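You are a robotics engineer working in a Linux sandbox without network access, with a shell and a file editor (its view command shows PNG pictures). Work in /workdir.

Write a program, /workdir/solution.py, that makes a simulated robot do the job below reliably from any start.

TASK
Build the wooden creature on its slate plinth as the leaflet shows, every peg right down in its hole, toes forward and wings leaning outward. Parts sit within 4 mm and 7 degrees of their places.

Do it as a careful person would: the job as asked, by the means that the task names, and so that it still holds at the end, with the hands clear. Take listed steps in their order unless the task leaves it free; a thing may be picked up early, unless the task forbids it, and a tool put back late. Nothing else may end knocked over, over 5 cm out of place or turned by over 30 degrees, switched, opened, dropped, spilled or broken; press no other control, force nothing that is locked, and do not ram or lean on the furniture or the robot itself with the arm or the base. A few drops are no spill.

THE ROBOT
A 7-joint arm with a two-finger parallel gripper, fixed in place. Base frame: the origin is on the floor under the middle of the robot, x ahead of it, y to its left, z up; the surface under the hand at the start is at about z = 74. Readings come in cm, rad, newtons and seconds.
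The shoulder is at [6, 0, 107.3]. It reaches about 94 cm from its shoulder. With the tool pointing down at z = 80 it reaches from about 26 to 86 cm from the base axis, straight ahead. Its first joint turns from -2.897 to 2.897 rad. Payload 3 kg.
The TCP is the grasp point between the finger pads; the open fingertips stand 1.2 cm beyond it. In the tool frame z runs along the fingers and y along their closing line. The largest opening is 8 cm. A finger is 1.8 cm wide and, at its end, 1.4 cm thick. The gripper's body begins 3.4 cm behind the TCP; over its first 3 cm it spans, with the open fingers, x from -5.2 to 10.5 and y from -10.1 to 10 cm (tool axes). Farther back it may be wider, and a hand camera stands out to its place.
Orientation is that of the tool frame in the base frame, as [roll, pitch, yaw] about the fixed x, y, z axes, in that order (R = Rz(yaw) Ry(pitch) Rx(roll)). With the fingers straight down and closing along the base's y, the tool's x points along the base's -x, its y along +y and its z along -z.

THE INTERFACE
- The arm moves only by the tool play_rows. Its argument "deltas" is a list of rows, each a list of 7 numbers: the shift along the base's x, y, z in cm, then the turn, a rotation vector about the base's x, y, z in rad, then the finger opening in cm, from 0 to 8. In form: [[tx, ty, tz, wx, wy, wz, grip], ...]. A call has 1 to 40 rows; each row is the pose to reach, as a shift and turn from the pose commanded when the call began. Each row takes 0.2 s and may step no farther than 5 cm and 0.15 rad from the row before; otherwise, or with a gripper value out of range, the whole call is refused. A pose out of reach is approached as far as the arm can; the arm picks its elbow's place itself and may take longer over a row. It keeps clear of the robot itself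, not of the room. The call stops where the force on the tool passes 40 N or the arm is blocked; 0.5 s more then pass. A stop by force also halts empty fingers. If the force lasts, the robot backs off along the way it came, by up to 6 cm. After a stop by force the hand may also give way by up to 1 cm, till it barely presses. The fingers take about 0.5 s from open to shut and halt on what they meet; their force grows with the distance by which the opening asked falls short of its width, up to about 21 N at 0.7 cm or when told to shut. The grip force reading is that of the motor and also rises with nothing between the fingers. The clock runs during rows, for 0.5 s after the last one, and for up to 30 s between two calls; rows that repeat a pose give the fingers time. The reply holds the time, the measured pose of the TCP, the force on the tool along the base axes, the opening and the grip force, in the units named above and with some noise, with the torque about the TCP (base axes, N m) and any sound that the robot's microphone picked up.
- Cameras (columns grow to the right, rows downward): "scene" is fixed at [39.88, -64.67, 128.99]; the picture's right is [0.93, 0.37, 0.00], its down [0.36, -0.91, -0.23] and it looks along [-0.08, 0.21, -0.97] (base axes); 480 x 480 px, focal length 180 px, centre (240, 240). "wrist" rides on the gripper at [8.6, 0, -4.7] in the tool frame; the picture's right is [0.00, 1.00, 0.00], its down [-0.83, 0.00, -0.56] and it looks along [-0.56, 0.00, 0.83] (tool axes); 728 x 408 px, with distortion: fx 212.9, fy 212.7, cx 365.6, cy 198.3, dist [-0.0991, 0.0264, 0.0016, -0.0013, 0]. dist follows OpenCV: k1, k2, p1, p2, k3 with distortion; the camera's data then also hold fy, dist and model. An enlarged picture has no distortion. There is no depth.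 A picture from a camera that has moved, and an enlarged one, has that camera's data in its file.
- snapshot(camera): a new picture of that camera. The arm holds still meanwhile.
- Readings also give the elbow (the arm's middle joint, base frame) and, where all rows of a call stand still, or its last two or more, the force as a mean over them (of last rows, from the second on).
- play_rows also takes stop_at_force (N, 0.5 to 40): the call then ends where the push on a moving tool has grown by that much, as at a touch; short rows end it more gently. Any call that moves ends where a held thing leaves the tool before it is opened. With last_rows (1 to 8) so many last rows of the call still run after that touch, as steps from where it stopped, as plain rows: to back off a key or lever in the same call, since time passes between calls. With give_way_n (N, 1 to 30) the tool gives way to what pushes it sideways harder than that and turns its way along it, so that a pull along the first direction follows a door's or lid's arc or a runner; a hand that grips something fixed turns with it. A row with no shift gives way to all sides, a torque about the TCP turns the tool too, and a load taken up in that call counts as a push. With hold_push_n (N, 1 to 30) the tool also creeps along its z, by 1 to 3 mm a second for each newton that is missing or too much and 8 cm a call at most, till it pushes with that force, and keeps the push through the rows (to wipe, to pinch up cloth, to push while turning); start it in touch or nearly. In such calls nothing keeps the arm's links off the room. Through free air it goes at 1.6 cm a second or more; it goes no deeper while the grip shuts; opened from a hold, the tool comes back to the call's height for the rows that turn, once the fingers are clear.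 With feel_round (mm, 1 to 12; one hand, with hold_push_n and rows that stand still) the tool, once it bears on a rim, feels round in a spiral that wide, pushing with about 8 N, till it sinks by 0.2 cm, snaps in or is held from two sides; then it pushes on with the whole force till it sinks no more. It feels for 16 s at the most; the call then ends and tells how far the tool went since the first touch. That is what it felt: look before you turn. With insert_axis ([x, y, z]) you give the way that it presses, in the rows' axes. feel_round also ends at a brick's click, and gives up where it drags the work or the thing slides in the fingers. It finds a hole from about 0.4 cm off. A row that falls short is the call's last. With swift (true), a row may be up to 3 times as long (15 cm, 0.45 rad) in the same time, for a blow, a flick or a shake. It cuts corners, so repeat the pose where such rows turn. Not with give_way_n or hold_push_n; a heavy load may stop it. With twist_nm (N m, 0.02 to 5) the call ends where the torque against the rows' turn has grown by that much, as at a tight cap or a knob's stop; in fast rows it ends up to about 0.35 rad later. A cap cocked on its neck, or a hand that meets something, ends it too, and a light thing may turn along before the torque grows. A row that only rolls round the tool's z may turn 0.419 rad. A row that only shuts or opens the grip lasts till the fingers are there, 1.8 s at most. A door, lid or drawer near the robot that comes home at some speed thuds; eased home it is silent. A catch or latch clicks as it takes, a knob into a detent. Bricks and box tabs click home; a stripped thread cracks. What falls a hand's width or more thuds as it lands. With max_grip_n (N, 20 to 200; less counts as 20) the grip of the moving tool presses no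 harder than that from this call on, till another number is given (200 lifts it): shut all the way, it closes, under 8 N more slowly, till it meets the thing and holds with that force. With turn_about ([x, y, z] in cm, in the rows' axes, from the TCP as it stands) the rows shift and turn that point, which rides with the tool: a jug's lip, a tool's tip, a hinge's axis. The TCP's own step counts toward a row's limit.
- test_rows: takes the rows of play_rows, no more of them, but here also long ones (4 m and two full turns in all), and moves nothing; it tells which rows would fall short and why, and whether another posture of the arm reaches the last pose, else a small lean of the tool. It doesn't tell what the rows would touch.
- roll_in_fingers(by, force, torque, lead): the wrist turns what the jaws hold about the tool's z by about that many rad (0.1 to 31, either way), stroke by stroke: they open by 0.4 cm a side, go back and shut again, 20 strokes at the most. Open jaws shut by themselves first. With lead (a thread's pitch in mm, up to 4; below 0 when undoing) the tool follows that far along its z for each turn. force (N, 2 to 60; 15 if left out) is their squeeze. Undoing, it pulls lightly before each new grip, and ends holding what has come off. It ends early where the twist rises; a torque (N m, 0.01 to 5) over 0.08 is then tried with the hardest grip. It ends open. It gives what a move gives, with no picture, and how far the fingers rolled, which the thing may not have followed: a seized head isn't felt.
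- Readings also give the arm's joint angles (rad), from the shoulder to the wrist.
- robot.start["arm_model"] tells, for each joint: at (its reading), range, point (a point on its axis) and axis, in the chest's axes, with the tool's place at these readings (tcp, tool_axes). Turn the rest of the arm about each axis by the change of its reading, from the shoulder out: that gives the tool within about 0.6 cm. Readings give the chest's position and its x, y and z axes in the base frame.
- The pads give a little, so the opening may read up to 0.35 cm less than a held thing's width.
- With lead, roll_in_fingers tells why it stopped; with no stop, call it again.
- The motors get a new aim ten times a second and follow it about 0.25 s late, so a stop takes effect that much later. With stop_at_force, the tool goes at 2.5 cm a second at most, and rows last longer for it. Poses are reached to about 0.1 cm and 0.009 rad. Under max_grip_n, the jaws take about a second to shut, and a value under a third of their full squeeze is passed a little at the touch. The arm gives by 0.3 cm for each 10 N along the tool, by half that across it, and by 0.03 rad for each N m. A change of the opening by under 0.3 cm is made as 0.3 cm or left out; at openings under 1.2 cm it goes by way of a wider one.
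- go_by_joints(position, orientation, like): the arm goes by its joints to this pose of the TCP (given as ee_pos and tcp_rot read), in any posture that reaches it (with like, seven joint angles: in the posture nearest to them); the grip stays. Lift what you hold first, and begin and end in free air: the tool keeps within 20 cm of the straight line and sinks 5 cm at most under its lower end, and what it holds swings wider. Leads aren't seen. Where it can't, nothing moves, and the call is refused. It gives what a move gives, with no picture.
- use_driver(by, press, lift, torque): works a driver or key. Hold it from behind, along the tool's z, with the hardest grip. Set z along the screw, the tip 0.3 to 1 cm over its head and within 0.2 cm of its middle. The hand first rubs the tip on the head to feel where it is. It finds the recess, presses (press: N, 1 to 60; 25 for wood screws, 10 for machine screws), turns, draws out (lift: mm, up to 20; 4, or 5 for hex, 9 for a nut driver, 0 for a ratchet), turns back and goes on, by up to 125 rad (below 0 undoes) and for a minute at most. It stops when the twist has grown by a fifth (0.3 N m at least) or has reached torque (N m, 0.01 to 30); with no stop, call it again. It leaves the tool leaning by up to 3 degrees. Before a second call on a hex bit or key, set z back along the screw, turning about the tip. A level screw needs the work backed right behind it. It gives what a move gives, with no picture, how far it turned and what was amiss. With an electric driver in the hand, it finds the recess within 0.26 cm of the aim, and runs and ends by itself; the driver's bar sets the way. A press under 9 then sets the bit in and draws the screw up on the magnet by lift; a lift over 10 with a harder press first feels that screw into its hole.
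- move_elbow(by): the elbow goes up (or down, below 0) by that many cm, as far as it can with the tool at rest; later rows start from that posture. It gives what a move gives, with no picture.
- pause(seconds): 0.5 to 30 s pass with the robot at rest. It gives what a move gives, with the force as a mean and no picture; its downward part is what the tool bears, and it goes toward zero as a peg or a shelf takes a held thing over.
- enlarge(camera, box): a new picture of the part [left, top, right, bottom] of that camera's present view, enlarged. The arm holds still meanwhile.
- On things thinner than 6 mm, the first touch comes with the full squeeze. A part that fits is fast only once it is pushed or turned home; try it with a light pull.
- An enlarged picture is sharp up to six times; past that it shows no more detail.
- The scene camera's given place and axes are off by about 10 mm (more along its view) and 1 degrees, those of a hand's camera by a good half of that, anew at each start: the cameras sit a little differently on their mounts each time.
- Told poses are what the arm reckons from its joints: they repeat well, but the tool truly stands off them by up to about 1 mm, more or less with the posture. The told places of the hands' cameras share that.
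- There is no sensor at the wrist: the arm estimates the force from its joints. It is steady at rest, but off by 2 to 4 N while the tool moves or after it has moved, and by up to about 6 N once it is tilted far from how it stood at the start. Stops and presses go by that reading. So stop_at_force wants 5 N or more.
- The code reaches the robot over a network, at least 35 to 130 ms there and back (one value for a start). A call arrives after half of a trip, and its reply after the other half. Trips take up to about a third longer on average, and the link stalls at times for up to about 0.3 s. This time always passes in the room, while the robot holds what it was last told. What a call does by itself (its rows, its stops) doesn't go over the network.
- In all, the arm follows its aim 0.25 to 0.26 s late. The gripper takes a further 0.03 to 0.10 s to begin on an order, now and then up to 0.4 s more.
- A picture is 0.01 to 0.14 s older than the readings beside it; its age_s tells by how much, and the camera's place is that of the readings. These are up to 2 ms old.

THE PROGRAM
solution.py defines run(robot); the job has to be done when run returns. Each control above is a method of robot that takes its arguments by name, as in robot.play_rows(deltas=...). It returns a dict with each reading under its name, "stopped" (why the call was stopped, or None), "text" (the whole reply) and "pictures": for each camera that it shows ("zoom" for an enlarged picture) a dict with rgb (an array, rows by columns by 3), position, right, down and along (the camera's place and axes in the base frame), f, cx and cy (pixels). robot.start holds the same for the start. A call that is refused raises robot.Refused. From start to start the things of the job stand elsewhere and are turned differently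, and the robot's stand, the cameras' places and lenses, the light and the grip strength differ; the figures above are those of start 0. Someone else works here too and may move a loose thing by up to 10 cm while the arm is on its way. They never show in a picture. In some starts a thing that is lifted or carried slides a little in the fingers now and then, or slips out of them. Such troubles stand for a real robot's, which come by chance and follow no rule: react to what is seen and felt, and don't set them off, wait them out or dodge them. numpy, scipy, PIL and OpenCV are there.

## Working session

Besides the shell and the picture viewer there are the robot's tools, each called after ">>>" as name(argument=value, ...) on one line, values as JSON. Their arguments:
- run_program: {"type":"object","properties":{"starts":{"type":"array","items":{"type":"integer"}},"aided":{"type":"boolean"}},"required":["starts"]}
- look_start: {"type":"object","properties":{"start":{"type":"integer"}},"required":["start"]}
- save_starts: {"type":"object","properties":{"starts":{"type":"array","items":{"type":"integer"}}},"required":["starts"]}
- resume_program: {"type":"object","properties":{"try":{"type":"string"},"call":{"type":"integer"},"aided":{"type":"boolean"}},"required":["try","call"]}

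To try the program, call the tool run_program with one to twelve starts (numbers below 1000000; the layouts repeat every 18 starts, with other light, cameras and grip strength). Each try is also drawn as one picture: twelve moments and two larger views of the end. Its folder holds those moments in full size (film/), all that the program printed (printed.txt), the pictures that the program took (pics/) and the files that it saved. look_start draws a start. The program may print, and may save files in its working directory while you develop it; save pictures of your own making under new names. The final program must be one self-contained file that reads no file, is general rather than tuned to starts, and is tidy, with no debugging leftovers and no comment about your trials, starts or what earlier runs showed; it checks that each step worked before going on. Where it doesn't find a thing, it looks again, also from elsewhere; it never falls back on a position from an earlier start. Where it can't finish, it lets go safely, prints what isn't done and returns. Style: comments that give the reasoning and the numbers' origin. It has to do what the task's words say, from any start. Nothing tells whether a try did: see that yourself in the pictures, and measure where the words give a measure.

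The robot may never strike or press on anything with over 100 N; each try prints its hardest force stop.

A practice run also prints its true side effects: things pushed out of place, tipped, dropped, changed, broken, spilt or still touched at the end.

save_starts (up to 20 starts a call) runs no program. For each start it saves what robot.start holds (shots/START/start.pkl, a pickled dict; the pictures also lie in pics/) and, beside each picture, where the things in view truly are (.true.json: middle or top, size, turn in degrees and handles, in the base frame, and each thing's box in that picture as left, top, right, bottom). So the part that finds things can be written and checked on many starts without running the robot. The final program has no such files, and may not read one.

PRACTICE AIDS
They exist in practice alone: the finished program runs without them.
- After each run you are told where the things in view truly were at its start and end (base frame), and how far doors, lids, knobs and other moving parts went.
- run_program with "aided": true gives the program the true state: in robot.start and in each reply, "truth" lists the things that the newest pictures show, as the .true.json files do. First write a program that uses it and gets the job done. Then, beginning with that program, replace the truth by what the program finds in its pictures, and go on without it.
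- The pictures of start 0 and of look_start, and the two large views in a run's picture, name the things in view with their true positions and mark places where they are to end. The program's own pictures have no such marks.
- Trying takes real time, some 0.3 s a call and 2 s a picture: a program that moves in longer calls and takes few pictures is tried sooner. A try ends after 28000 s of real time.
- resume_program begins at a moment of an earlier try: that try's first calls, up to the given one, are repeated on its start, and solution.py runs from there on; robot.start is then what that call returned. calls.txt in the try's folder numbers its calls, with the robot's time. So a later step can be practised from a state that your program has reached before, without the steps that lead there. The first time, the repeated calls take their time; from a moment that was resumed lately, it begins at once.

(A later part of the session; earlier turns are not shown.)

```bash
cd /workdir; cat dev/src/70_routes.py
```

```text
# ---------------------------------------------------------------------------- how a part gets to its seat

class Router:
    """Plans the moves of parts for the workshop as it stands."""

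    def __init__(self, shop):
        self.shop, self.kinematics = shop, shop.arm.kinematics
        self.failed = []        # shapes, the grasps on them that have not worked, and whether the fingers got there

    def start(self, thing, heights, grasps=None):
        """The part where it is. A grasp costs more for each one like it that has failed."""
        here = Station(thing.shape, thing.T, heights, self.kinematics, grasps=grasps)
        for shape, on_part, touched in self.failed:
            if shape is thing.shape:
                off = inverse(thing.T @ on_part) @ here.tools
                same_pinch = (np.linalg.norm(off[:, :3, 3], axis=1) < 1.2) & (np.abs(off[:, 1, 1]) > 0.96)
                same_attitude = (off[:, 1, 1] > 0.96) & (off[:, 2, 2] > 0.96)
                here.costs += 0.7 * touched * same_pinch + 0.7 * same_attitude
        return here

    def rough_start(self, thing, heights):
        grasps = rough_grasps(thing, heights)
        return grasps and self.start(thing, heights, grasps)

    def ease(self, thing, heights):
        """The cost of the best grasp of any kind on a part where it is."""
        starts = filter(None, (self.start(thing, heights), self.rough_start(thing, heights)))
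        return min((here.costs + here.grasps.costs).min() for here in starts)

    def holders(self, thing, heights):
        """The part in each free holder of its kind, either way round."""
        shape, taken = thing.shape, [other.into for other in self.shop.parts if other is not thing]
        turns = {HORN: 1, RUFF: 1, FRONT_LEG: 4}.get(shape, 2)
        others = Heights(self.shop.board, [other for other in self.shop.parts if other is not thing])
        places = [(holder, holder.T @ pose(R=turn(2 * np.pi * k / turns * EZ))) for holder in self.shop.holders
                  if shape in holder.takes and holder not in taken for k in range(turns)]
        return [Station(shape, T, heights, self.kinematics, holder) for holder, T in places
                if others.room([T], shape.skin(0.4))[0] >= 0.5]

    def free_spot(self, thing, heights):
        """A place on the bare table, in easy reach, with as much room around it as may be."""
        x, y = np.meshgrid(np.arange(-36, 37.0, 2), np.arange(-18, 30.0, 2))
        spots = carry(self.shop.board, np.c_[x.ravel(), y.ravel(), 0 * x.ravel()])
        floor, room = self.shop.floor(spots), np.zeros(len(spots))
        for radius in np.arange(1, 15.0):
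            rim = spots[:, None] + circle(radius, 0, n=24)
            rise = heights.top(rim, 3) - floor[:, None]
            # Under the part the top has to be level; farther out, things may be as high as the hand's underside.
            free = np.abs(rise) < 0.2 if radius < thing.shape.radius + 1.5 else rise < 0.35 * radius - 1
            room += free.all(1) & (room == radius - 1)
        away = np.abs(np.linalg.norm(spots[:, :2] - Kinematics.SHOULDER[:2], axis=1) - 50)
        best = np.argmax(room - 0.02 * away ** 2 - 0.02 * np.linalg.norm(spots - thing.middle, axis=1)
                         - 99 * ((room < thing.shape.radius + 1) | (floor > MAT)))
        return np.r_[spots[best, :2], floor[best]]

    def laid(self, shape, down, spot, height, heights):
        """The part with its centre of mass so high over a spot, turned each of the eight ways that there is room for."""
        turns = [turn((radial(spot) + yaw) * EZ) @ turn_onto(down, -EZ) for yaw in np.arange(8) * np.pi / 4]
        poses = [pose(spot + height * EZ - R @ shape.centre_of_mass, R) for R in turns]
        room = heights.room([shifted(T, 0.45 * EZ) for T in poses], shape.skin(0.4))
        return [Station(shape, T, heights, self.kinematics) for T, kept in zip(poses, room) if kept >= 0.5]

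    def table(self, thing, heights):
        """The part on a free spot in each of its steady poses, and a wing also on top of the empty holders.

        Up there the fingers get far enough down its thin edges to lean over, as they must to stand it up.
        """
        shape, spot, stations = thing.shape, self.free_spot(thing, heights), []
        downs = shape.rests[:shape.steady]
        if shape in (*WINGS, RED_CREST, ORANGE_CREST, TAIL):        # these can't be turned over
            downs = [min(downs, key=lambda down: thing.T[2, :3] @ down)]
        if shape in WINGS:
            face = unit(EY - (LEAN if shape is LEFT_WING else -LEAN) * EZ) * np.sign(downs[0][1])
            for holder in self.shop.holders:
                if holder.takes[0] in (FRONT_LEG, HIND_LEG, NECK, TAIL):
                    stations += self.laid(shape, face, holder.T[:3, 3], 0.3, heights)
        for down in downs:
            stations += self.laid(shape, down, spot, ((shape.corners - shape.centre_of_mass) @ down).max(), heights)
        return stations

    def rough_move(self, shape, here, onward, heights, best):
        """The cheapest move by a rough grasp to one of the stops with these onward costs, if it beats the best so far."""
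        for stop in sorted(onward, key=onward.get) if here else ():
            rest = onward[stop] + 1.5 * bool(stop.into)     # a peg is harder to set in from a rough grasp
            before = here.costs + here.grasps.costs
            before[2.5 + before + rest >= best.cost] = np.inf
            if np.isfinite(before).any():
                there = Station(shape, shifted(stop.T, spare(shape, stop.into) * EZ), heights, self.kinematics,
                                stop.into, here.grasps, before, None if stop.into else 400)
                best = cheapest([best, Move(here, there, rest)])
        return best

    def plan(self, thing, goal, bearer, heights, now=None, holders=True):
        """The first move of the part's cheapest way to the goal.

        With now, the heights as they are, the part is taken early, to wait at a stop until things stand as in heights.
        """
        shape, stops = thing.shape, []
        here, there = self.start(thing, now or heights), Station(shape, goal, heights, self.kinematics, bearer)
        best, none = Move(here, there, np.inf if now else 0), Move(here, there, np.inf)
        # A move costs 3 at the very least, so stops are worth working out only if the way so far is dear.
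        for worth_trying, more in ((6.5, self.holders), (9, self.table)):
            if best.cost <= worth_trying:
                return best
            stops += more(thing, heights)
            onward = costs_onward(stops, there)
            first = {stop: cost for stop, cost in onward.items() if holders or not stop.into}
            best = cheapest([best] + [Move(here, stop, cost) for stop, cost in first.items()])
        lying = [stop for stop in stops if not stop.into]
        if lying and not any(np.isfinite(onward[stop]) for stop in lying):      # only rough grasps lead on from the table
            grasps, upright = rough_grasps(Thing(shape, lying[0].T), heights), {stop: onward[stop] for stop in stops if stop.into}
            for stop in lying if grasps else ():
                first[stop] = self.rough_move(shape, self.start(Thing(shape, stop.T), heights, grasps), upright, heights, none).cost
        return self.rough_move(shape, self.rough_start(thing, now or heights), first, heights, best)

    def in_the_way_of(self, thing):
        """A loose part whose removal makes the part easier to take, or at least comes nearer to that."""
        shop = self.shop
        near = sorted((other for other in shop.parts if other is not thing and not other.seat
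                       and np.linalg.norm(other.middle - thing.middle) < 20), key=lambda o: np.linalg.norm(o.middle - thing.middle))
        def without(some):
            return self.ease(thing, shop.furniture.plus([t for t in (shop.plinth, *shop.parts) if t not in (thing, *some)]))

        now, gone = without([]), near
        best = without(gone)
        if not best < now - 1:
            return None
        for other in near[::-1]:        # put back those that do no harm
            if without([t for t in gone if t is not other]) < min(best + 0.5, now - 1):
                gone = [t for t in gone if t is not other]
        return min(gone, key=lambda other: self.ease(other, shop.heights(without=other)), default=None)

    def stroke(self, thing):
        """The start and end of a shove with the shut fingers that leaves a part easier to take; None if there is none."""
        shape, shop = thing.shape, self.shop
        around, among = shop.heights(without=thing), shop.heights()
        centre, skin = carry(thing.T, shape.centre_of_mass), carry(thing.T, shape.skin(0.4))
        grid = np.mgrid[-30:31, -30:31].reshape(2, -1).T * 0.3 + centre[:2]
        grid, tools, options = grid[np.linalg.norm(grid[:, None] - skin[:, :2], axis=2).min(1) < 2.7], [], []
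        for yaw, tilt, floor in itertools.product(np.arange(8) * np.pi / 4, (0, 0.3, 0.55), np.unique(shop.floor(skin))):
            R = turn(radial(centre) * EZ) @ turn(-tilt * EY) @ turn(yaw * EZ) @ DOWN
            low = min(carry(pose(R=R) @ side, FINGER.corners)[:, 2].min() for side in finger_poses(0))
            tools += [pose((*place, floor + 0.15 - low), R) for place in grid]
        tools = np.array(tools)[among.gripper_room(tools, 0) > 0.1]
        for way in map(level, np.arange(12) * np.pi / 6):
            far = np.cumprod(around.room([shifted(thing.T, s * way + 0.3 * EZ) for s in range(1, 6)], shape.skin(0.4)) > 0).sum()
            # The fingers have to meet the part soon and well below its top, and nothing else on their way.
            starts = tools[among.finger_room(pose(0.9 * way + 0.3 * EZ) @ tools, 0) == 0]
            for s in np.arange(0.5, far + 1, 0.5):
                starts = starts[around.gripper_room(pose(s * way) @ starts, 0) > 0]
            if far < 2 or not len(starts):
                continue
            # Pushed off its centre, a part turns rather than moves.
            costs = 0.5 * np.abs((starts[:, :3, 3] - centre) @ np.cross(EZ, way)) + 2 * (1 + starts[:, 2, 2])
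            ends = pose((far + 0.5) * way) @ starts
            costs += np.maximum(*(self.kinematics.reach(poses, around)[1] for poses in (starts, ends))) / 2
            k, moved = costs.argmin(), shifted(thing.T, far * way)
            if np.isfinite(costs[k]):
                costs += min(self.ease(Thing(shape, moved), around), 8) + 0.1 * far * way @ level(radial(centre))
                options.append((costs[k], starts[k], ends[k]))
        return min(options, key=lambda option: option[0])[1:] if options else None

    def gets_harder(self, thing, now, later):
        """Whether the part is going to lose a good share of its easy grasps."""
        before, after = (np.exp(-Station(thing.shape, thing.T, heights, self.kinematics).costs).sum() for heights in (now, later))
        return after <= 0.6 * before

    def first_of(self, seats, loose):
        """Of the open seats of a step, as (shape, goal, bearer), the number of the one to fill first, and its part."""
        parts = [thing for thing in loose if any(thing.shape is shape for shape, _, _ in seats)]
        if len(parts) == len(seats) == 1:
            return 0, parts[0]
        heights, starts = self.shop.heights(), {}
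        for thing in parts:
            around = self.shop.heights(without=thing)
            stops = self.holders(thing, around) if abs(thing.T[2, 2]) < 0.9 and thing.shape is not HORN else []
            starts[thing] = self.start(thing, around), stops, min(self.ease(thing, around), 10)

        def costs(seat, before):
            shape, goal, bearer = seat
            there = Station(shape, goal, heights.plus([Thing(*other[:2]) for other in before]), self.kinematics, bearer)
            by_table = 10 + 3 * min(there.costs.min(), 20)      # a rough guess, to tell the seats apart
            return {thing: min([Move(here, there).cost, by_table + ease]
                               + [Move(here, stop, rest).cost for stop, rest in costs_onward(stops, there).items()])
                    for thing, (here, stops, ease) in starts.items() if thing.shape is shape}

        options = []
        for k, seat in enumerate(seats):
            second = costs(seats[1 - k], [seat]) if len(seats) == 2 else {}
            options += [(cost + min([c for other, c in second.items() if other is not thing], default=0), k, thing)
                        for thing, cost in costs(seat, []).items()]
        return min(options, key=lambda option: option[0])[1:]
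```

```bash
cd /workdir; cat dev/src/50_arm.py
```

```text
# ---------------------------------------------------------------------------- moving the arm

DOWN = np.diag([-1.0, 1.0, -1.0])       # fingers down; the wrist camera is on the robot's side and looks outward


def radial(point):
    return np.arctan2(point[1], point[0] - Kinematics.SHOULDER[0])


def glide(A, B, extra=0):
    """The straight way between two poses, as a function of its share; extra adds full turns of the wrist."""
    swing = turn_onto(A[:3, 2], B[:3, 2])
    roll = turn_vector(A[:3, :3].T @ swing.T @ B[:3, :3])[2]
    roll -= 2 * np.pi * np.sign(roll) * extra
    swing = turn_vector(swing)

    def way(t):
        return pose(A[:3, 3] + t * (B[:3, 3] - A[:3, 3]), turn(t * swing) @ A[:3, :3] @ turn(t * roll * EZ))
    way.length, way.angle = apart(A, B)[0], np.hypot(np.linalg.norm(swing), roll)
    return way


def chain(poses):
    return [glide(A, B) for A, B in zip(poses, poses[1:])]


def stepped(ways, length, angle, eased=False):
    """Poses along the ways, no farther apart than length and angle."""
    poses = []
    for way in ways:
        n = int(np.ceil(max(way.length / length, way.angle / angle) * (1.25 if eased else 1)))
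        t = np.arange(1, n + 1) / max(n, 1)
        poses += map(way, t - np.sin(2 * np.pi * t) / (8 * np.pi) if eased else t)
        poses += [way(1)] * (eased and n > 0)       # the arm lags, so it would cut the corner without this
    return poses


class Arm:
    def __init__(self, robot):
        self.robot, self.kinematics = robot, Kinematics(robot.start)
        self.grip = min(robot.start["opening"], 8)
        self.load = None        # what is held: a Thing whose pose is in the tool frame
        self.note(robot.start)

    def note(self, reply):
        self.T = pose(reply["ee_pos"], Rotation.from_euler("xyz", reply["tcp_rot"]).as_matrix())
        self.q, self.force = np.array(reply["joint angles"]), np.array(reply["wrist_force"])
        self.opening, self.stopped = reply["opening"], reply["stopped"]

    def rows(self, poses):
        """Rows count from the measured pose, so that each call makes up for what the last fell short by."""
        return [[*map(float, P[:3, 3] - self.T[:3, 3]), *map(float, turn_vector(P[:3, :3] @ self.T[:3, :3].T)),
                 float(self.grip)] for P in poses]

    def play(self, poses, **options):
        """Goes through the poses; tells whether it got to the end without a stop."""
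        while poses:
            count = next((k for k, P in enumerate(poses) if k == 40 or apart(P, self.T)[1] > 2.8), len(poses))
            self.note(self.robot.play_rows(deltas=self.rows(poses[:count]), **options))
            if self.stopped or apart(self.T, poses[count - 1])[0] > 1:
                return False
            poses = poses[count:]
        return True

    def move(self, T, step=2.0, **options):
        return self.play(stepped([glide(self.T, T)], step, 0.1) or [T], **options)

    def settle(self, T, point=(0, 0, 0)):
        """Brings a point of the tool to where T puts it. The joints stick within about 0.5 mm of their aim."""
        force = self.force
        for _ in range(4):
            miss = carry(T, point) - carry(self.T, point)
            if np.linalg.norm(self.force - force) > 5:      # something is in the way
                return
            if apart(self.T, T)[1] > 0.012:
                self.move(T)
            elif np.linalg.norm(miss) > 0.04:
                self.move(shifted(self.T, 0.75 * miss))

        self.grip = np.clip(opening, 0, 8)
        self.play([self.T] * 2)

    def room(self, poses, heights):
        room = heights.gripper_room(poses, self.opening if self.load else max(self.grip, self.opening))
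        if self.load:
            room = np.minimum(room, heights.room(poses, carry(self.load.T, self.load.shape.skin(0.4))))
        return room

    def follow(self, q, ways):
        """The postures that the arm will pass through on the ways; None if it gets stuck."""
        postures = [q]
        for P in stepped(ways, 4, 0.25):
            (q,), (there,) = self.kinematics.solve(P[None], q[None], 6)
            if not there:
                return None
            postures.append(q)
        return np.array(postures)

    def passable(self, ways, heights):
        postures = self.follow(self.q, ways)
        return postures is not None and np.isfinite(self.kinematics.strain(postures, heights).max())

    def plan_way(self, goal, heights, then, extra):
        """Up, across and down, no higher than needed. Gives a cost, the three ways, and whether to raise the elbow."""
        start, kinematics = self.T, self.kinematics
        ends = np.clip(self.room([start, goal], heights).min(), 0.5, 1.5)
        hanging = np.vstack([HAND.corners, FINGER.corners] + [carry(load.T, load.shape.corners) for load in [self.load] if load])
        onward = chain([goal, *then])
        for rise in (0, 2, 4, 6, 8, 10, 13, 16, 19, 22, 26, 30):
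            z = min(start[2, 3], goal[2, 3]) + rise
            corners = [shifted(T, EZ * max(0, z - T[2, 3])) for T in (start, goal)]
            ways = [glide(start, corners[0]), glide(*corners, extra), glide(corners[1], goal)]
            # A long way leads above all loose parts (7 cm), for one may have been moved since it was seen.
            if ways[1].length > 15 and min(carry(T, hanging)[:, 2].min() for T in corners) < MAT + 7.5:
                continue
            if self.room([corners[0]] + stepped(ways[1:2], 1.5, 0.1), heights).min() < (1.5 if rise else ends):
                continue
            up = self.follow(self.q, ways[:1])
            across = None if up is None or ways[1].angle > 5.8 else self.follow(up[-1], ways[1:2])
            if across is None:
                return None
            if not np.isfinite(kinematics.strain(across, heights).max()):
                continue
            # The elbow drifts aside as the arm moves about. Raised, it is where the planning takes it to be.
            (raised,), (fine,) = kinematics.solve(corners[1][None], across[-1:], 16, elbow_up=True)
            options = []
            for q, effort in [(across[-1], 0.3 * abs(raised[2] - across[-1, 2])), (raised, 0.06)][:1 + fine]:
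                down = self.follow(q, ways[2:] + onward)
                if down is not None:
                    strains = kinematics.strain(np.vstack([(q + across[-1]) / 2, down]), heights)
                    options.append(((strains.max() + strains[-1]) / 2 + effort + 0.2 * ways[1].angle, ways, q is raised))
            return min(options, key=lambda option: option[0], default=None)
        return None

    def in_reach(self, poses):
        """The robot's own verdict."""
        poses = poses[::-1][::len(poses) // 38 + 1][::-1]
        return not poses or "fall short" not in self.robot.test_rows(deltas=self.rows(poses))["text"]

    def run_along(self, ways, onward=()):
        if not self.in_reach(stepped([*ways, *onward], 8, 0.4)):
            return False
        if not self.play(stepped(ways, 3.0 if self.load else 4.5, 0.14, eased=True)):
            raise Trouble(f"the arm was stopped on its way ({self.stopped})")
        return True

    def go_by_rows(self, goal, heights, then=()):
        """Tries the wrist's turn both ways round; then are poses that have to be in reach afterwards."""
        options = []
        for extra in (0, 1):
            if not options or options[0][0] > 1.5:
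                options += filter(None, [self.plan_way(goal, heights, then, extra)])
        cost, ways, raise_elbow = min(options, key=lambda option: option[0], default=(np.inf, None, None))
        if not np.isfinite(cost):
            return False
        onward = chain([goal, *then])
        if not raise_elbow:
            return self.run_along(ways, onward)
        if not self.run_along(ways[:2]):
            return False
        before = self.q, self.T  # DEV
        self.note(self.robot.move_elbow(by=30))
        log("    elbow", np.round([before[0][2], self.q[2], self.kinematics.solve(self.T[None], before[0][None], 16, True)[0][0, 2]], 2), np.round(apart(before[1], self.T), 2), self.stopped or "")  # DEV
        return self.passable(ways[2:] + onward, heights) and self.run_along(ways[2:], onward)

    def way_out(self, T, q, heights):
        """Small steps from a cramped or far-flung pose to one high above the things, with the fingers down.

        Of all ways to go on, the ten most promising are kept. Gives the poses, and the posture at their end.
        """
        def steps(T, room):
            inward, upright = -level(radial(T[:3, 3])), turn_vector(turn_onto(T[:3, 2], -EZ))
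            aside, upright = np.cross(EZ, inward), turn(upright * 0.12 / max(np.linalg.norm(upright), 0.12))
            # While the fingers are still among things, there is but one safe way.
            ways = (EZ, -T[:3, 2], inward, inward + EZ, aside, -aside, 0 * EZ) if room else [EZ if self.load else -T[:3, 2]]
            return [pose(T[:3, 3] + 2 * unit(way), R @ T[:3, :3]) for R in (np.eye(3), upright) for way in ways]

        paths, postures, rooms, seen = [[T]], q[None], self.room([T], heights), set()
        for _ in range(60):
            parent, poses = map(np.array, zip(*[(k, step) for k, path in enumerate(paths) for step in steps(path[-1], rooms[k])]))
            postures, there = self.kinematics.solve(poses, postures[parent], 6)
            rooms, before = self.room(poses, heights), rooms[parent]
            left = (np.maximum(110 - poses[:, 2, 3], 0) + 10 * np.maximum(np.arccos(np.clip(-poses[:, 2, 2], -1, 1)) - 0.6, 0)
                    + np.maximum(np.linalg.norm(poses[:, :2, 3] - Kinematics.SHOULDER[:2], axis=1) - 60, 0))
            costs = left + 2 * self.kinematics.strain(postures, heights) + 4 * np.maximum(1.5 - rooms, 0)
            kept = []
            for k in np.argsort(costs):
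                place = tuple(np.round(poses[k, :3, 2:] * (15, 1)).ravel())
                if there[k] and costs[k] < np.inf and rooms[k] >= min(before[k], 0.5) and place not in seen and len(kept) < 10:
                    kept.append(k)
                    seen.add(place)
            if not kept:
                break
            paths, postures, rooms = [paths[parent[k]] + [poses[k]] for k in kept], postures[kept], rooms[kept]
            if left[kept[0]] == 0:
                return paths[0], postures[0]
        raise Trouble("the arm finds no way")

    def go_up(self, heights):
        if not self.play(self.way_out(self.T, self.q, heights)[0]):
            raise Trouble(f"the arm was stopped on its way up ({self.stopped})")

    def travel(self, goal, heights, then=()):
        """Goes to the goal, if need be by way of a place high above the things and a change of posture there."""
        if self.go_by_rows(goal, heights, then):
            return
        log("    by way out")  # DEV
        way, posture = self.way_out(goal, self.kinematics.reach([goal], heights)[0][0], heights)
        self.go_up(heights)
        if self.go_by_rows(goal, heights, then):
            return
        aloft, *way = way[::-1]
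        if not self.go_by_rows(aloft, heights, [*way, *then]):
            log("    by joints")  # DEV
            try:        # this may stray 20 cm sideways and 5 cm down
                self.note(self.robot.go_by_joints(position=aloft[:3, 3].tolist(), like=posture.tolist(),
                                                  orientation=Rotation.from_matrix(aloft[:3, :3]).as_euler("xyz").tolist()))
            except self.robot.Refused as refusal:
                raise Trouble("the arm can't change its posture") from refusal
            if self.stopped or not self.passable(chain([aloft, *way, *then]), heights):
                raise Trouble(f"the arm did not get there ({self.stopped or 'no way on'})")
        if not self.play(way):
            raise Trouble(f"the arm was stopped on its way ({self.stopped})")

    def blockers(self):
        return [Thing(PALM, self.T)] + [Thing(FINGER, self.T @ F) for F in finger_poses(self.opening)]


class Camera:
    """The wrist camera, with its true mount and its colour balance."""

    def __init__(self, arm):
        self.arm, self.lens = arm, arm.robot.start["pictures"]["wrist"]
        self.told = inverse(arm.T) @ View(self.lens).told
        self.mount, self.grey = np.eye(4), np.full(3, 130.0)

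    def shoot(self, target, field):
        """An enlarged picture of field cm to all sides of the target."""
        lens, (height, width) = self.lens, self.lens["rgb"].shape[:2]
        x, y, depth = carry(inverse(self.arm.T @ self.told @ self.mount), target)
        off = np.array([x, y]) / depth
        off *= 1 + lens["dist"][0] * (off @ off) + lens["dist"][1] * (off @ off) ** 2
        half = np.clip(lens["f"] * field / depth, height / 12, height / 2) * np.array([width / height, 1])
        centre = np.clip(lens["f"] * off + (lens["cx"], lens["cy"]), half, (width, height) - half)
        reply = self.arm.robot.enlarge(camera="wrist", box=np.r_[centre - half, centre + half].round(1).tolist())
        return View(reply["pictures"]["zoom"], self.mount, self.grey, self.arm.blockers())

    def stand(self, target, sight, distance, R):
        """The tool's pose, turned as R, from which the camera sees the target along sight."""
        return pose(target - distance * sight - R @ (self.told @ self.mount)[:3, 3], R)

    def look(self, target, sight, distance, field, heights, turns=None):
        """Sees the target along sight, with as little turning as may be; None if it can't be done."""
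        if turns is None:
            turns = [self.arm.T[:3, :3]] + [turn((radial(target) + yaw) * EZ) @ turn(pitch * EY) @ DOWN
                                            for yaw in np.arange(-3, 5) * np.pi / 4 for pitch in (0, -0.35, 0.35)]
        seen = [sight @ R @ self.told[:3, :3] for R in turns]
        # The fingers fill the lower third of the picture.
        stands = [self.stand(target, sight, distance + more, R) for R, (x, y, z) in zip(turns, seen)
                  if abs(x) < 0.8 * z and -0.62 * z < y < 0.05 * z for more in (0, 4)]
        stands = [T for T, room in zip(stands, self.arm.room(stands, heights) if stands else ()) if room >= 1.5]
        if not stands:
            return None
        costs = self.arm.kinematics.reach(stands, heights)[1] + [
            0.8 * apart(T, self.arm.T)[1] + 0.1 * np.linalg.norm((T @ self.told)[:3, 3] - target) for T in stands]
        for k in np.argsort(costs)[:3]:
            try:
                if np.isfinite(costs[k]):
                    self.arm.travel(stands[k], heights)
                    return self.shoot(target, field)
            except Trouble:
                pass
        return None


def slanting(azimuth, tilt):
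    """A line of sight that leans from straight down toward the azimuth."""
    return np.sin(tilt) * level(azimuth) - np.cos(tilt) * EZ
```

```bash
cd /workdir; cat dev/src/40_planning.py
```

```text
# ---------------------------------------------------------------------------- room to move

class Heights:
    """How high things stand on and around the board, widened by several margins.

    The hand always comes from above, so all that is under a thing's top counts as taken.
    """
    CELL, LOW, SIZE = 0.125, np.array([-70.0, -55.0]), np.array([1120, 880])
    MARGINS = np.array([0.1, 0.25, 0.5, 0.9, 1.5, 2.2])
    ARM_MARGINS = np.array([0.5, 1.5, 3.0])
    RISES = np.array([0.05, 0.07, 0.35, 0.63, 1.05, 1.54])      # heights are better known than places

    def __init__(self, board, things, under=None):
        self.board, self.into = board, inverse(board)
        if under is None:
            self.layers = np.zeros((len(self.MARGINS), *self.SIZE), np.float32)
            self.layers += (TABLE - MAT + self.RISES)[:, None, None]
        else:
            self.layers = under.layers.copy()
        for thing in things:
            for (corners, _), planes in zip(thing.shape.pieces, thing.shape.planes):
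                T = self.into @ thing.T
                self._add(carry(T, corners), planes @ inverse(T))

    def plus(self, things):
        return Heights(self.board, things, self)

    def _add(self, corners, planes):
        low, high = (np.clip((v - self.LOW) / self.CELL, 0, self.SIZE).astype(int)
                     for v in (corners.min(0)[:2] - 2.5, corners.max(0)[:2] + 2.5))
        if np.any(high <= low):
            return
        x, y = (self.LOW[i] + (np.arange(low[i], high[i]) + 0.5) * self.CELL for i in (0, 1))
        top, bottom = np.full((len(x), len(y)), corners[:, 2].max()), -np.inf
        for a, b, c, d in planes:
            z = -(a * x[:, None] + b * y + d - 0.01) / (c if abs(c) > 1e-4 else 1e-4)
            top, bottom = (np.minimum(top, z), bottom) if c > -1e-4 else (top, np.maximum(bottom, z))
        top = np.where((top > bottom) & (top > corners[:, 2].min()), top, -99).astype(np.float32)
        for layer, margin, rise in zip(self.layers, self.MARGINS, self.RISES):
            disc = cv2.getStructuringElement(cv2.MORPH_ELLIPSE, (2 * round(margin / self.CELL) + 1,) * 2)
            patch = layer[low[0]:high[0], low[1]:high[1]]
            np.maximum(patch, cv2.dilate(top, disc) + rise, out=patch)

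    def _cells(self, local):
        i, j = (np.clip((local[..., k] - float(self.LOW[k])) / self.CELL, 0, int(self.SIZE[k]) - 1).astype(np.int32) for k in (0, 1))
        return i * int(self.SIZE[1]) + j

    def top(self, points, layer=0):
        """The height of what stands at these places, or within that layer's margin of them."""
        cells = self._cells(carry(self.into, points))
        return self.layers[layer].ravel()[cells] - self.RISES[layer] + self.board[2, 3]

    def room(self, poses, points):
        """For each pose, the widest margin that all the points keep; 0 if they keep none."""
        if len(poses) > 1000:       # a few at a time, to spare memory
            return np.concatenate([self.room(poses[k:k + 1000], points) for k in range(0, len(poses), 1000)])
        poses, points = np.float32(self.into @ np.asarray(poses)), np.float32(points)
        kept = np.full(len(poses), len(self.MARGINS))
        for some in (points[::12], points):     # a few points rule out most poses, and fast
            free = np.flatnonzero(kept)
            local = poses[free, :3, :3] @ some.T + poses[free, :3, 3:]
            cells, z = self._cells(np.moveaxis(local, 1, -1)), local[:, 2]
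            for k, layer in enumerate(self.layers):
                clear = (z > layer.ravel()[cells]).all(1) & (kept[free] > k)
                kept[free[~clear]] = k
                free, cells, z = free[clear], cells[clear], z[clear]
        return np.r_[0, self.MARGINS][kept]

    def balls(self):
        """On a 1 cm grid, how low the middle of one of the arm's balls may come, for each of ARM_MARGINS."""
        tops = self.layers[0].reshape(self.SIZE[0] // 8, 8, -1, 8).max((1, 3))
        lows = []
        for radius in Kinematics.BALL + self.ARM_MARGINS:
            x, y = np.mgrid[-int(radius):int(radius) + 1, -int(radius):int(radius) + 1]
            squared = radius ** 2 - x ** 2 - y ** 2
            lows.append(grey_dilation(tops, footprint=squared > 0, structure=np.sqrt(np.abs(squared))))
        return np.array(lows)

    def arm_room(self, centres):
        """For each posture, how many of the margins all of its balls keep."""
        local = carry(self.into, centres)
        i, j = np.moveaxis(np.clip((local[..., :2] - self.LOW).astype(int), 0, self.SIZE // 8 - 1), -1, 0)
        return (local[..., 2] > self.balls[:, i, j]).all(-1).sum(0)

    def finger_room(self, poses, opening):
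        room = np.full(len(poses), np.inf)
        for side in finger_poses(0):
            fingers, free = poses @ side, room > 0
            fingers[:, :3, 3] += fingers[:, :3, 1] * np.reshape(opening, (-1, 1)) / 2
            room[free] = np.minimum(room[free], self.room(fingers[free], FINGER.skin(0.4)))
        return room

    def gripper_room(self, poses, opening):
        """The hand's body is sampled coarsely, so 0.4 cm of its margin do not count."""
        poses = np.asarray(poses)
        room = self.finger_room(poses, opening)
        room[room > 0] = np.clip(self.room(poses[room > 0], HAND.skin(1.2)) - 0.4, 0, room[room > 0])
        return room


class Kinematics:
    """The arm's model, to tell beforehand how well it reaches a pose."""
    SHOULDER = np.array([6.0, 0.0, 107.3])
    BALL = 5.3                  # the links are covered with balls of this radius
    # The forearm's balls, back from the wrist and to the left: it bends round the wrist on that side.
    FOREARM = np.array([(38, 0), (32, 0), (26, 0), (21, 0.5), (16, 1.5), (16, 4.5), (11, 3), (11, 6), (5.5, 4.5),
                        (5.5, 7.5), (0, -1), (0, 4.5), (0, 8.5)])

    def __init__(self, start):
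        model, axes, chest = start["arm_model"], np.array(start["chest axes"]).T, np.array(start["chest position"])
        self.at, (self.low, self.high) = np.array(model["at"]), np.array(model["range"]).T.copy()
        self.low[3] = 0.45      # here the elbow is stretched; beyond, it would bend the other way
        self.points, self.axes = np.array(model["point"]) @ axes.T + chest, unit(np.array(model["axis"]) @ axes.T)
        self.tool = pose(axes @ model["tcp"] + chest, Rotation.from_matrix(axes @ np.array(model["tool_axes"]).T).as_matrix())
        self.cross = np.array([np.cross(np.eye(3), axis) for axis in self.axes])
        _, _, (points,), (axes,) = self.forward(np.array([(0, 0.5, 0, 1.7, 0, 0.9, 0)]))
        self.back, self.left = np.sign(axes[4] @ (points[3] - points[4])), np.sign(axes[5] @ EY)

    def forward(self, q):
        """For many postures: the tool's place and axes, and the joints' points and axes."""
        R, t, points, axes = np.tile(np.eye(3), (len(q), 1, 1)), np.zeros((len(q), 3)), [], []
        for point, axis, K, angle in zip(self.points, self.axes, self.cross, (q - self.at).T[..., None, None]):
            points.append(R @ point + t)
            axes.append(R @ axis)
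            R = R @ (np.eye(3) + np.sin(angle) * K + (1 - np.cos(angle)) * (K @ K))
            t = points[-1] - R @ point
        return R @ self.tool[:3, 3] + t, R @ self.tool[:3, :3], np.stack(points, 1), np.stack(axes, 1)

    def solve(self, poses, q, steps, elbow_up=False):
        """Goes from the postures q by the least joint motion, as the robot does; also tells which got there."""
        for step in range(steps + 1):
            p, R, points, axes = self.forward(q)
            turns = turn_vector(poses[:, :3, :3] @ R.transpose(0, 2, 1))
            error = np.c_[(poses[:, :3, 3] - p) / 30, turns][..., None]     # 30 cm count as much as a radian
            if step == steps or not elbow_up and np.abs(error).max() < 1e-3:
                break
            J = np.concatenate([np.cross(axes, p[:, None] - points) / 30, axes], 2).transpose(0, 2, 1)
            ease = np.zeros((len(q), 7, 1))
            if elbow_up and step < steps - 3:
                ease[:, :3, 0] = 0.1 * np.cross(axes[:, :3], points[:, 3:4] - points[:, :3])[..., 2]
            JT = J.transpose(0, 2, 1)
            inverted = JT @ np.linalg.inv(J @ JT + 1e-4 * np.eye(6))
            move = (inverted @ error + np.clip(ease - inverted @ (J @ ease), -0.2, 0.2))[..., 0]
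            move *= 0.5 / np.maximum(np.abs(move).max(1), 0.5)[:, None]
            q = np.clip(q + move, self.low + 0.08, self.high - 0.08)
        return q, np.linalg.norm(error[..., 0], axis=1) < 0.005

    def strain(self, q, heights):
        """How near postures come to the joints' limits and the links to things; infinite where they would touch."""
        p, R, points, axes = self.forward(q)
        forearm = points[:, None, 4] + (self.FOREARM * (self.back, self.left)) @ axes[:, 4:6]
        wrist = p[:, None] - np.array([[17], [21], [25]]) * R[:, None, :, 2]
        near = np.array([np.inf, 1.5, 0.4, 0])[heights.arm_room(np.concatenate([forearm, wrist], 1))]
        tight = np.maximum(0, 0.5 - np.minimum(q - self.low, self.high - q))
        stretched = np.maximum(0, 1.15 - q[:, 3])           # from here on, less than 4 cm of reach are left
        return near + 6 * (tight ** 2).sum(1) + 3 * stretched ** 2 + 0.12 * q[:, 4] ** 2

    def reach(self, poses, heights):
        """The easiest posture with the elbow up for each pose, out of three ways to set the wrist, and its strain."""
        poses, wrists = np.asarray(poses), np.array([(0, 0.9), (1.5, 0.9), (-1.5, 0.9)])
        many, (twist, bend) = np.repeat(poses, len(wrists), 0), np.tile(wrists, (len(poses), 1)).T
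        azimuth = np.arctan2(many[:, 1, 3], many[:, 0, 3] - self.SHOULDER[0])
        q = np.tile([0, 0.5, 0, 1.7, 0, 0, (self.low[6] + self.high[6]) / 2], (len(many), 1))
        q[:, 0], q[:, 4], q[:, 5] = azimuth, twist, bend
        _, R, _, axes = self.forward(q)
        q[:, 6] += (turn_vector(many[:, :3, :3] @ R.transpose(0, 2, 1)) * axes[:, 6]).sum(1).clip(-2.6, 2.6)
        q, there = self.solve(many, q, 20, elbow_up=True)
        strain = np.where(there, self.strain(q, heights), np.inf).reshape(len(poses), -1)
        return q.reshape(len(poses), -1, 7)[np.arange(len(poses)), strain.argmin(1)], strain.min(1)


# ---------------------------------------------------------------------------- grasps

GAP = 0.3                       # each finger passes a part by at least this much


def spare(shape, into):
    """How far above its place a part in a rough grasp may have to be let go. A crest drops the rest of the way into a hole."""
    return 0.2 if not into else 1.2 if shape in (RED_CREST, ORANGE_CREST) else 0.0


class Grasps:
    """Ways to hold a part: the tool's poses in the part's frame, with widths and costs.

    Firm grasps square the part up between the pads; the others will do to shift it, but not to build it in.
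    Grasps of the same way differ by a small shift only.
    """

    def __init__(self, found, firm):
        self.poses, self.widths, self.costs, ways = map(np.array, zip(*found))
        self.ways, self.firm = np.unique(ways, axis=0, return_inverse=True)[1].ravel(), firm
        self.dev_pinches = ways[:, 0]  # DEV


def pad_places(skin, width):
    """Places of the pads about a pinch, with how poor their hold is there. The skin is in the tool's frame."""
    x, y, z = skin.T
    out = np.abs(y) - width / 2
    faces = [skin[(out > -0.09) & (side * y > 0)] for side in (1, -1)]
    proud, wide, high = skin[out > 0.07], skin[out > GAP - 0.1], skin[z < -2.9 + 0.3]
    for dx, dz in itertools.product((0, 0.25, -0.25, 0.5, -0.5, 0.75, -0.75), (0, -0.35, -0.6, -0.75, -0.9, -1.05)):
        def under_pad(points, margin, back=PAD_Z[0]):
            return ((np.abs(points[:, 0] - dx) < PAD_X + margin) & (points[:, 2] - dz < PAD_Z[1] + margin)
                    & (points[:, 2] - dz > back - margin))
        rise, aside = dz - high[:, 2], high[:, 0] - dx
        # The part keeps 0.5 cm from the palm, the box on one side of it, and the camera and its bracket on the other.
        headroom = np.array([np.inf, 3.8, 2.9, 5.5, 4.3])[np.digitize(aside, (-5.7, -2.5, 2.5, 6.6))]
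        if under_pad(proud, 0.08).any() or under_pad(wide, 0.08, -9).any() or np.any(rise > headroom):
            continue
        # The pads' corners count less: there the hold depends on how well the part was located.
        area = min(under_pad(f, 0).sum() + under_pad(f, -0.2).sum() for f in faces) * 0.12 ** 2 / 2
        if area > 0.15:
            yield (dx, 0, dz), 0.55 / (area + 0.1) + 0.3 * np.hypot(dx, dz + 0.35)


@functools.lru_cache(maxsize=None)
def firm_grasps(shape):
    """The pads on each of the part's pinches, coming from all round."""
    skin, found = shape.skin(0.12), []
    for pinch, (centre, line, cost) in enumerate(shape.pinches):
        across = (skin - centre) @ line
        near = np.linalg.norm(np.cross(skin - centre, line), axis=1) < 0.35
        low, high = across[near].min(), across[near].max()
        centre, width = centre + line * (low + high) / 2, high - low
        first = unit(np.cross(line, np.cross(line, EZ if abs(line[2]) < 0.9 else EY)))
        # A push on the peg tries to turn the part about the closing line, which only friction resists.
        cost += 0.3 * abs(np.cross(centre, EZ) @ line)
        for step, side in itertools.product(range(48), (1, -1)):
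            approach = turn(line * step * np.pi / 24) @ first
            T = pose(centre, np.c_[np.cross(side * line, approach), side * line, approach])
            # A wing that the camera sees edge-on can't be measured in the fingers.
            blind = (shape in WINGS) * ramp(-abs(unit(carry(T, EYE) - centre) @ shape.pinches[0][1]), -0.45, -0.2)
            found += [(T @ pose(shift), width, cost + poor + blind, (pinch, step, side))
                      for shift, poor in pad_places(carry(inverse(T), skin), width)]
    return Grasps(found, True)


def holding_places(skin, cell=0.1):
    """Tries the pads all over a part, whose skin is given in the tool's axes; gives places, widths and costs.

    They hold where the two spots that they touch lie opposite, the part does not taper much there,
    and it lies well within the pads: with less than 0.35 cm of overlap, they ride up over its edge.
    """
    low = skin[:, ::2].min(0) - 1.3
    cells = np.round((skin[:, ::2] - low) / cell).astype(int)
    size, pad = cells.max(0) + 14, np.ones((19, 18))        # rows run along the tool's x, columns along its z
    flat, touches, spots, taper, bulge, shallow = np.ravel_multi_index(cells.T, size), [], [], 0, 0, False
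    for y in (skin[:, 1], -skin[:, 1]):
        relief = np.full(size.prod(), y.min() - 1)
        np.maximum.at(relief, flat, y)
        relief = np.float32(relief.reshape(size))
        touch = cv2.dilate(relief, pad, anchor=(5, 9))
        weight = np.exp((y - y.max()) / 0.05)
        total, x, z = (cv2.sepFilter2D(np.bincount(flat, weight * v, size.prod()).reshape(size), -1, pad[0], pad[:, 0],
                                       anchor=(5, 9), borderType=cv2.BORDER_CONSTANT) for v in (1, skin[:, 0], skin[:, 2]))
        touches.append(touch)
        spots.append(np.stack([x, z]) / (total + 1e-300))
        # How the touch changes if the pad is 0.3 cm off, and what the pad has to pass on its way in.
        taper = np.maximum(taper, cv2.morphologyEx(touch, cv2.MORPH_GRADIENT, np.ones((7, 5))))
        bulge = np.maximum(bulge, np.maximum.accumulate(touch, 1) - touch)
        shallow = shallow | np.array([touch - cv2.dilate(relief, pad[2:-2, :-short], anchor=(5, 7)) > 0.2 for short in (4, 5, 7)])
    width = sum(touches)
    skew = np.linalg.norm(spots[0] - spots[1], axis=0) / np.maximum(width, 0.1)
    good = (width > 0.5) & (width < 8 - 2 * GAP) & (taper < 0.35) & (skew < 0.35) & (bulge < 0.1) & ~shallow[0]
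    i, j = np.nonzero(good[:, :round((1.3 + 2.9) / cell)])  # any deeper, and the part would meet the palm
    places = np.c_[low[0] + i * cell, (touches[0] - touches[1])[i, j] / 2, low[1] + j * cell]
    return places, width[i, j], 0.8 + 4 * taper[i, j] + 3 * skew[i, j] + 0.4 * shallow[1:, i, j].sum(0)


@functools.lru_cache(maxsize=6)
def rough_holds(shape, axes):
    """For each attitude of the hand, its holding places about the centre of mass of a part with these axes."""
    skin, holds = (shape.skin(0.1) - shape.centre_of_mass) @ np.reshape(axes, (3, 3)).T, []
    for yaw, roll, pitch in itertools.product(np.arange(24) * np.pi / 24, np.arange(-3, 4) * 0.17, np.arange(-4, 5) * 0.2):
        R = turn(yaw * EZ) @ turn(roll * EX) @ turn(pitch * EY + np.pi * EY)
        places, widths, costs = holding_places(skin @ R)
        some = np.round(places[:, 0] / 0.1) % 2 == 0        # across the fingers, every other one will do
        holds.append((R, places[some], widths[some], costs[some] + 0.1 * np.abs(places[some, 0])))
    return holds


def rough_grasps(thing, heights):
    """Ways to lift a part out of a tight place: for each attitude of the hand, the best few that the fingers fit."""
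    centre, found = carry(thing.T, thing.shape.centre_of_mass), []
    for way, (R, places, widths, costs) in enumerate(rough_holds(thing.shape, tuple(thing.T[:3, :3].ravel()))):
        tools = np.tile(pose(R=R), (len(places), 1, 1))
        tools[:, :3, 3] = centre + places @ R.T
        room = heights.finger_room(tools, widths + 2 * GAP)
        order = np.argsort(costs + 0.1 / np.maximum(room, 0.01))
        order = order[room[order] > 0]
        cells = np.floor(places[:, ::2] / thing.shape.radius * (4, 9))      # one for each of these is enough
        for k in order[np.unique(cells[order], axis=0, return_index=True)[1]]:
            found += [(inverse(thing.T) @ tools[k] @ flip, widths[k], costs[k], (-1, way, side, int(places[k, 0] // 2)))
                      for side, flip in enumerate(finger_poses(0))]
    return Grasps(found, False) if found else None


class Station:
    """A pose of a part, where it is or is to be, with the cost of each grasp there."""

    def __init__(self, shape, T, heights, kinematics, into=None, grasps=None, before=0.0, most=None):
        """into is the thing that takes the part's peg here.

        Given what the grasps have cost before, only so many of the most promising are worked out.
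        """
        grasps = grasps or firm_grasps(shape)
        self.T, self.into, self.grasps = T, into, grasps
        # A horn is round, so it can be taken, and set in, turned any way about its axis.
        spins = [pose(R=turn(EZ * a)) for a in np.arange(24 if shape is HORN and grasps.firm else 1) * np.pi / 12]
        tools = np.stack([T @ spin @ grasps.poses for spin in spins])
        tilt = np.arccos(np.clip(-tools[..., 2, 2], -1, 1))
        roll = np.abs(tools[..., 2, 1])
        costs = np.where((tilt < 1.6) & (roll < 0.55) & np.isfinite(before), 0.6 * tilt ** 2 + 2 * roll ** 2, np.inf)
        costs[costs + before > np.sort(costs + before, None)[:most][-1]] = np.inf
        spin, grasp = np.nonzero(np.isfinite(costs))
        room = np.full(len(grasp), np.inf)
        for back in (0, 1.5, 4):
            free = room > 0
            backed = tools[spin[free], grasp[free]] @ pose((0, 0, -back))
            room[free] = np.minimum(room[free], heights.gripper_room(backed, grasps.widths[grasp[free]] + 2 * GAP))
        costs[spin, grasp] += np.where(room > 0, 0.1 / np.maximum(room, 0.01), np.inf)
        spin, grasp = np.nonzero(np.isfinite(costs))
        if len(grasp):
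            _, first, same = np.unique(spin * len(grasps.ways) + grasps.ways[grasp], return_index=True, return_inverse=True)
            lowest = tools[spin[first], grasp[first]].copy()
            lowest[:, 2, 3] -= 0.3
            q, strain = kinematics.reach(lowest, heights)
            # The hand has to get there and away again, with the part and without it.
            away = lowest @ pose((0, 0, -4))
            away[:, 2, 3] += 2
            q, there = kinematics.solve(away, q, 6)
            costs[spin, grasp] += ((strain + np.where(there, kinematics.strain(q, heights), np.inf)) / 2)[same]
        self.tools, self.costs = tools[costs.argmin(0), np.arange(costs.shape[1])], costs.min(0)


class Move:
    """The cheapest grasp that suits two stations. The cost takes in the move itself, and what is to follow."""

    def __init__(self, here, there, onward=0.0):
        grasps = here.grasps
        costs = 2.5 + grasps.costs + here.costs + there.costs + onward
        k = costs.argmin()
        self.cost, self.width, self.firm, self.into = costs[k], grasps.widths[k], grasps.firm, there.into
        self.risk = grasps.costs[k] + here.costs[k] if np.isfinite(self.cost) else np.inf       # that of the taking alone
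        self.on_part = inverse(here.T) @ here.tools[k]
        self.goal = there.tools[k] @ inverse(self.on_part)
        self.dev = f"{self.cost:.1f} p{grasps.dev_pinches[k]} w{self.width:.1f} g{grasps.costs[k]:.1f} t{np.degrees(np.arccos(-here.tools[k][2, 2].clip(-1, 1))):.0f}/{np.degrees(np.arccos(-there.tools[k][2, 2].clip(-1, 1))):.0f} c{here.costs[k]:.1f}/{there.costs[k]:.1f} {there.into.shape.name if there.into else 'table'}"  # DEV


def cheapest(moves):
    return min(moves, key=lambda move: move.cost)


def costs_onward(stops, goal):
    """For each stop, the cost of the way from it to the goal, by up to two other stops."""
    rest = {stop: Move(stop, goal).cost for stop in stops}
    for _ in range(2):
        rest = {stop: min([rest[stop]] + [Move(stop, on, rest[on]).cost for on in stops if rest[on] < rest[stop]])
                for stop in stops}
    return rest
```

```bash
cd /workdir/dev; cat lg.sh; ./lg.sh 032 19 | tail -90 | cut -c1-220
```

```text
#!/bin/bash
# short log of a run: lg.sh RUN [START]
for d in /workdir/runs/$(printf %03d $1)_start${2:-*}; do echo "== $d"; python - $d/log.txt <<'P'
import sys,re,ast
seat=[]
for l in open(sys.argv[1]):
    l=l.rstrip(); m=re.search(r'SEAT (.*?) (\d) ([\d.]+) (\(.*\))',l)
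    if m:
        s,w=ast.literal_eval(m[4])
        if float(m[3])<.65 or max(map(abs,s))>.15 or max(map(abs,w[:2]))>.05 or m[2]!='3': print(l[:140])
        else: seat.append(m[1])
    elif re.search(r'TROUBLE|slid\?|felt|!!|REFUSED|forgets|Error|File|lacking \[.+\]',l): print(l[:170])
    elif re.search(r'inspect .* \d \[',l):
        v=[float(x) for x in re.findall(r', ([\d.]+)\)',l)]
        if not v or v[0]<.65 or len(v)>1 and v[0]-v[1]<.1 or ' 3 [' not in l: print(l[:140])
    elif re.search(r'(before grasp|bearer|in hand) 0\.[0-5]',l): print(l[:140])
print('ok:',len(seat),'moves',sum('MOVE' in l for l in open(sys.argv[1])),'joints',sum('by joints' in l for l in open(sys.argv[1])))
P
done
== /workdir/runs/026_start19Traceback (most recent call last):
  File "<stdin>", line 3, in <module>
FileNotFoundError: [Errno 2] No such file or directory: '/workdir/runs/026_start19/log.txt'
```

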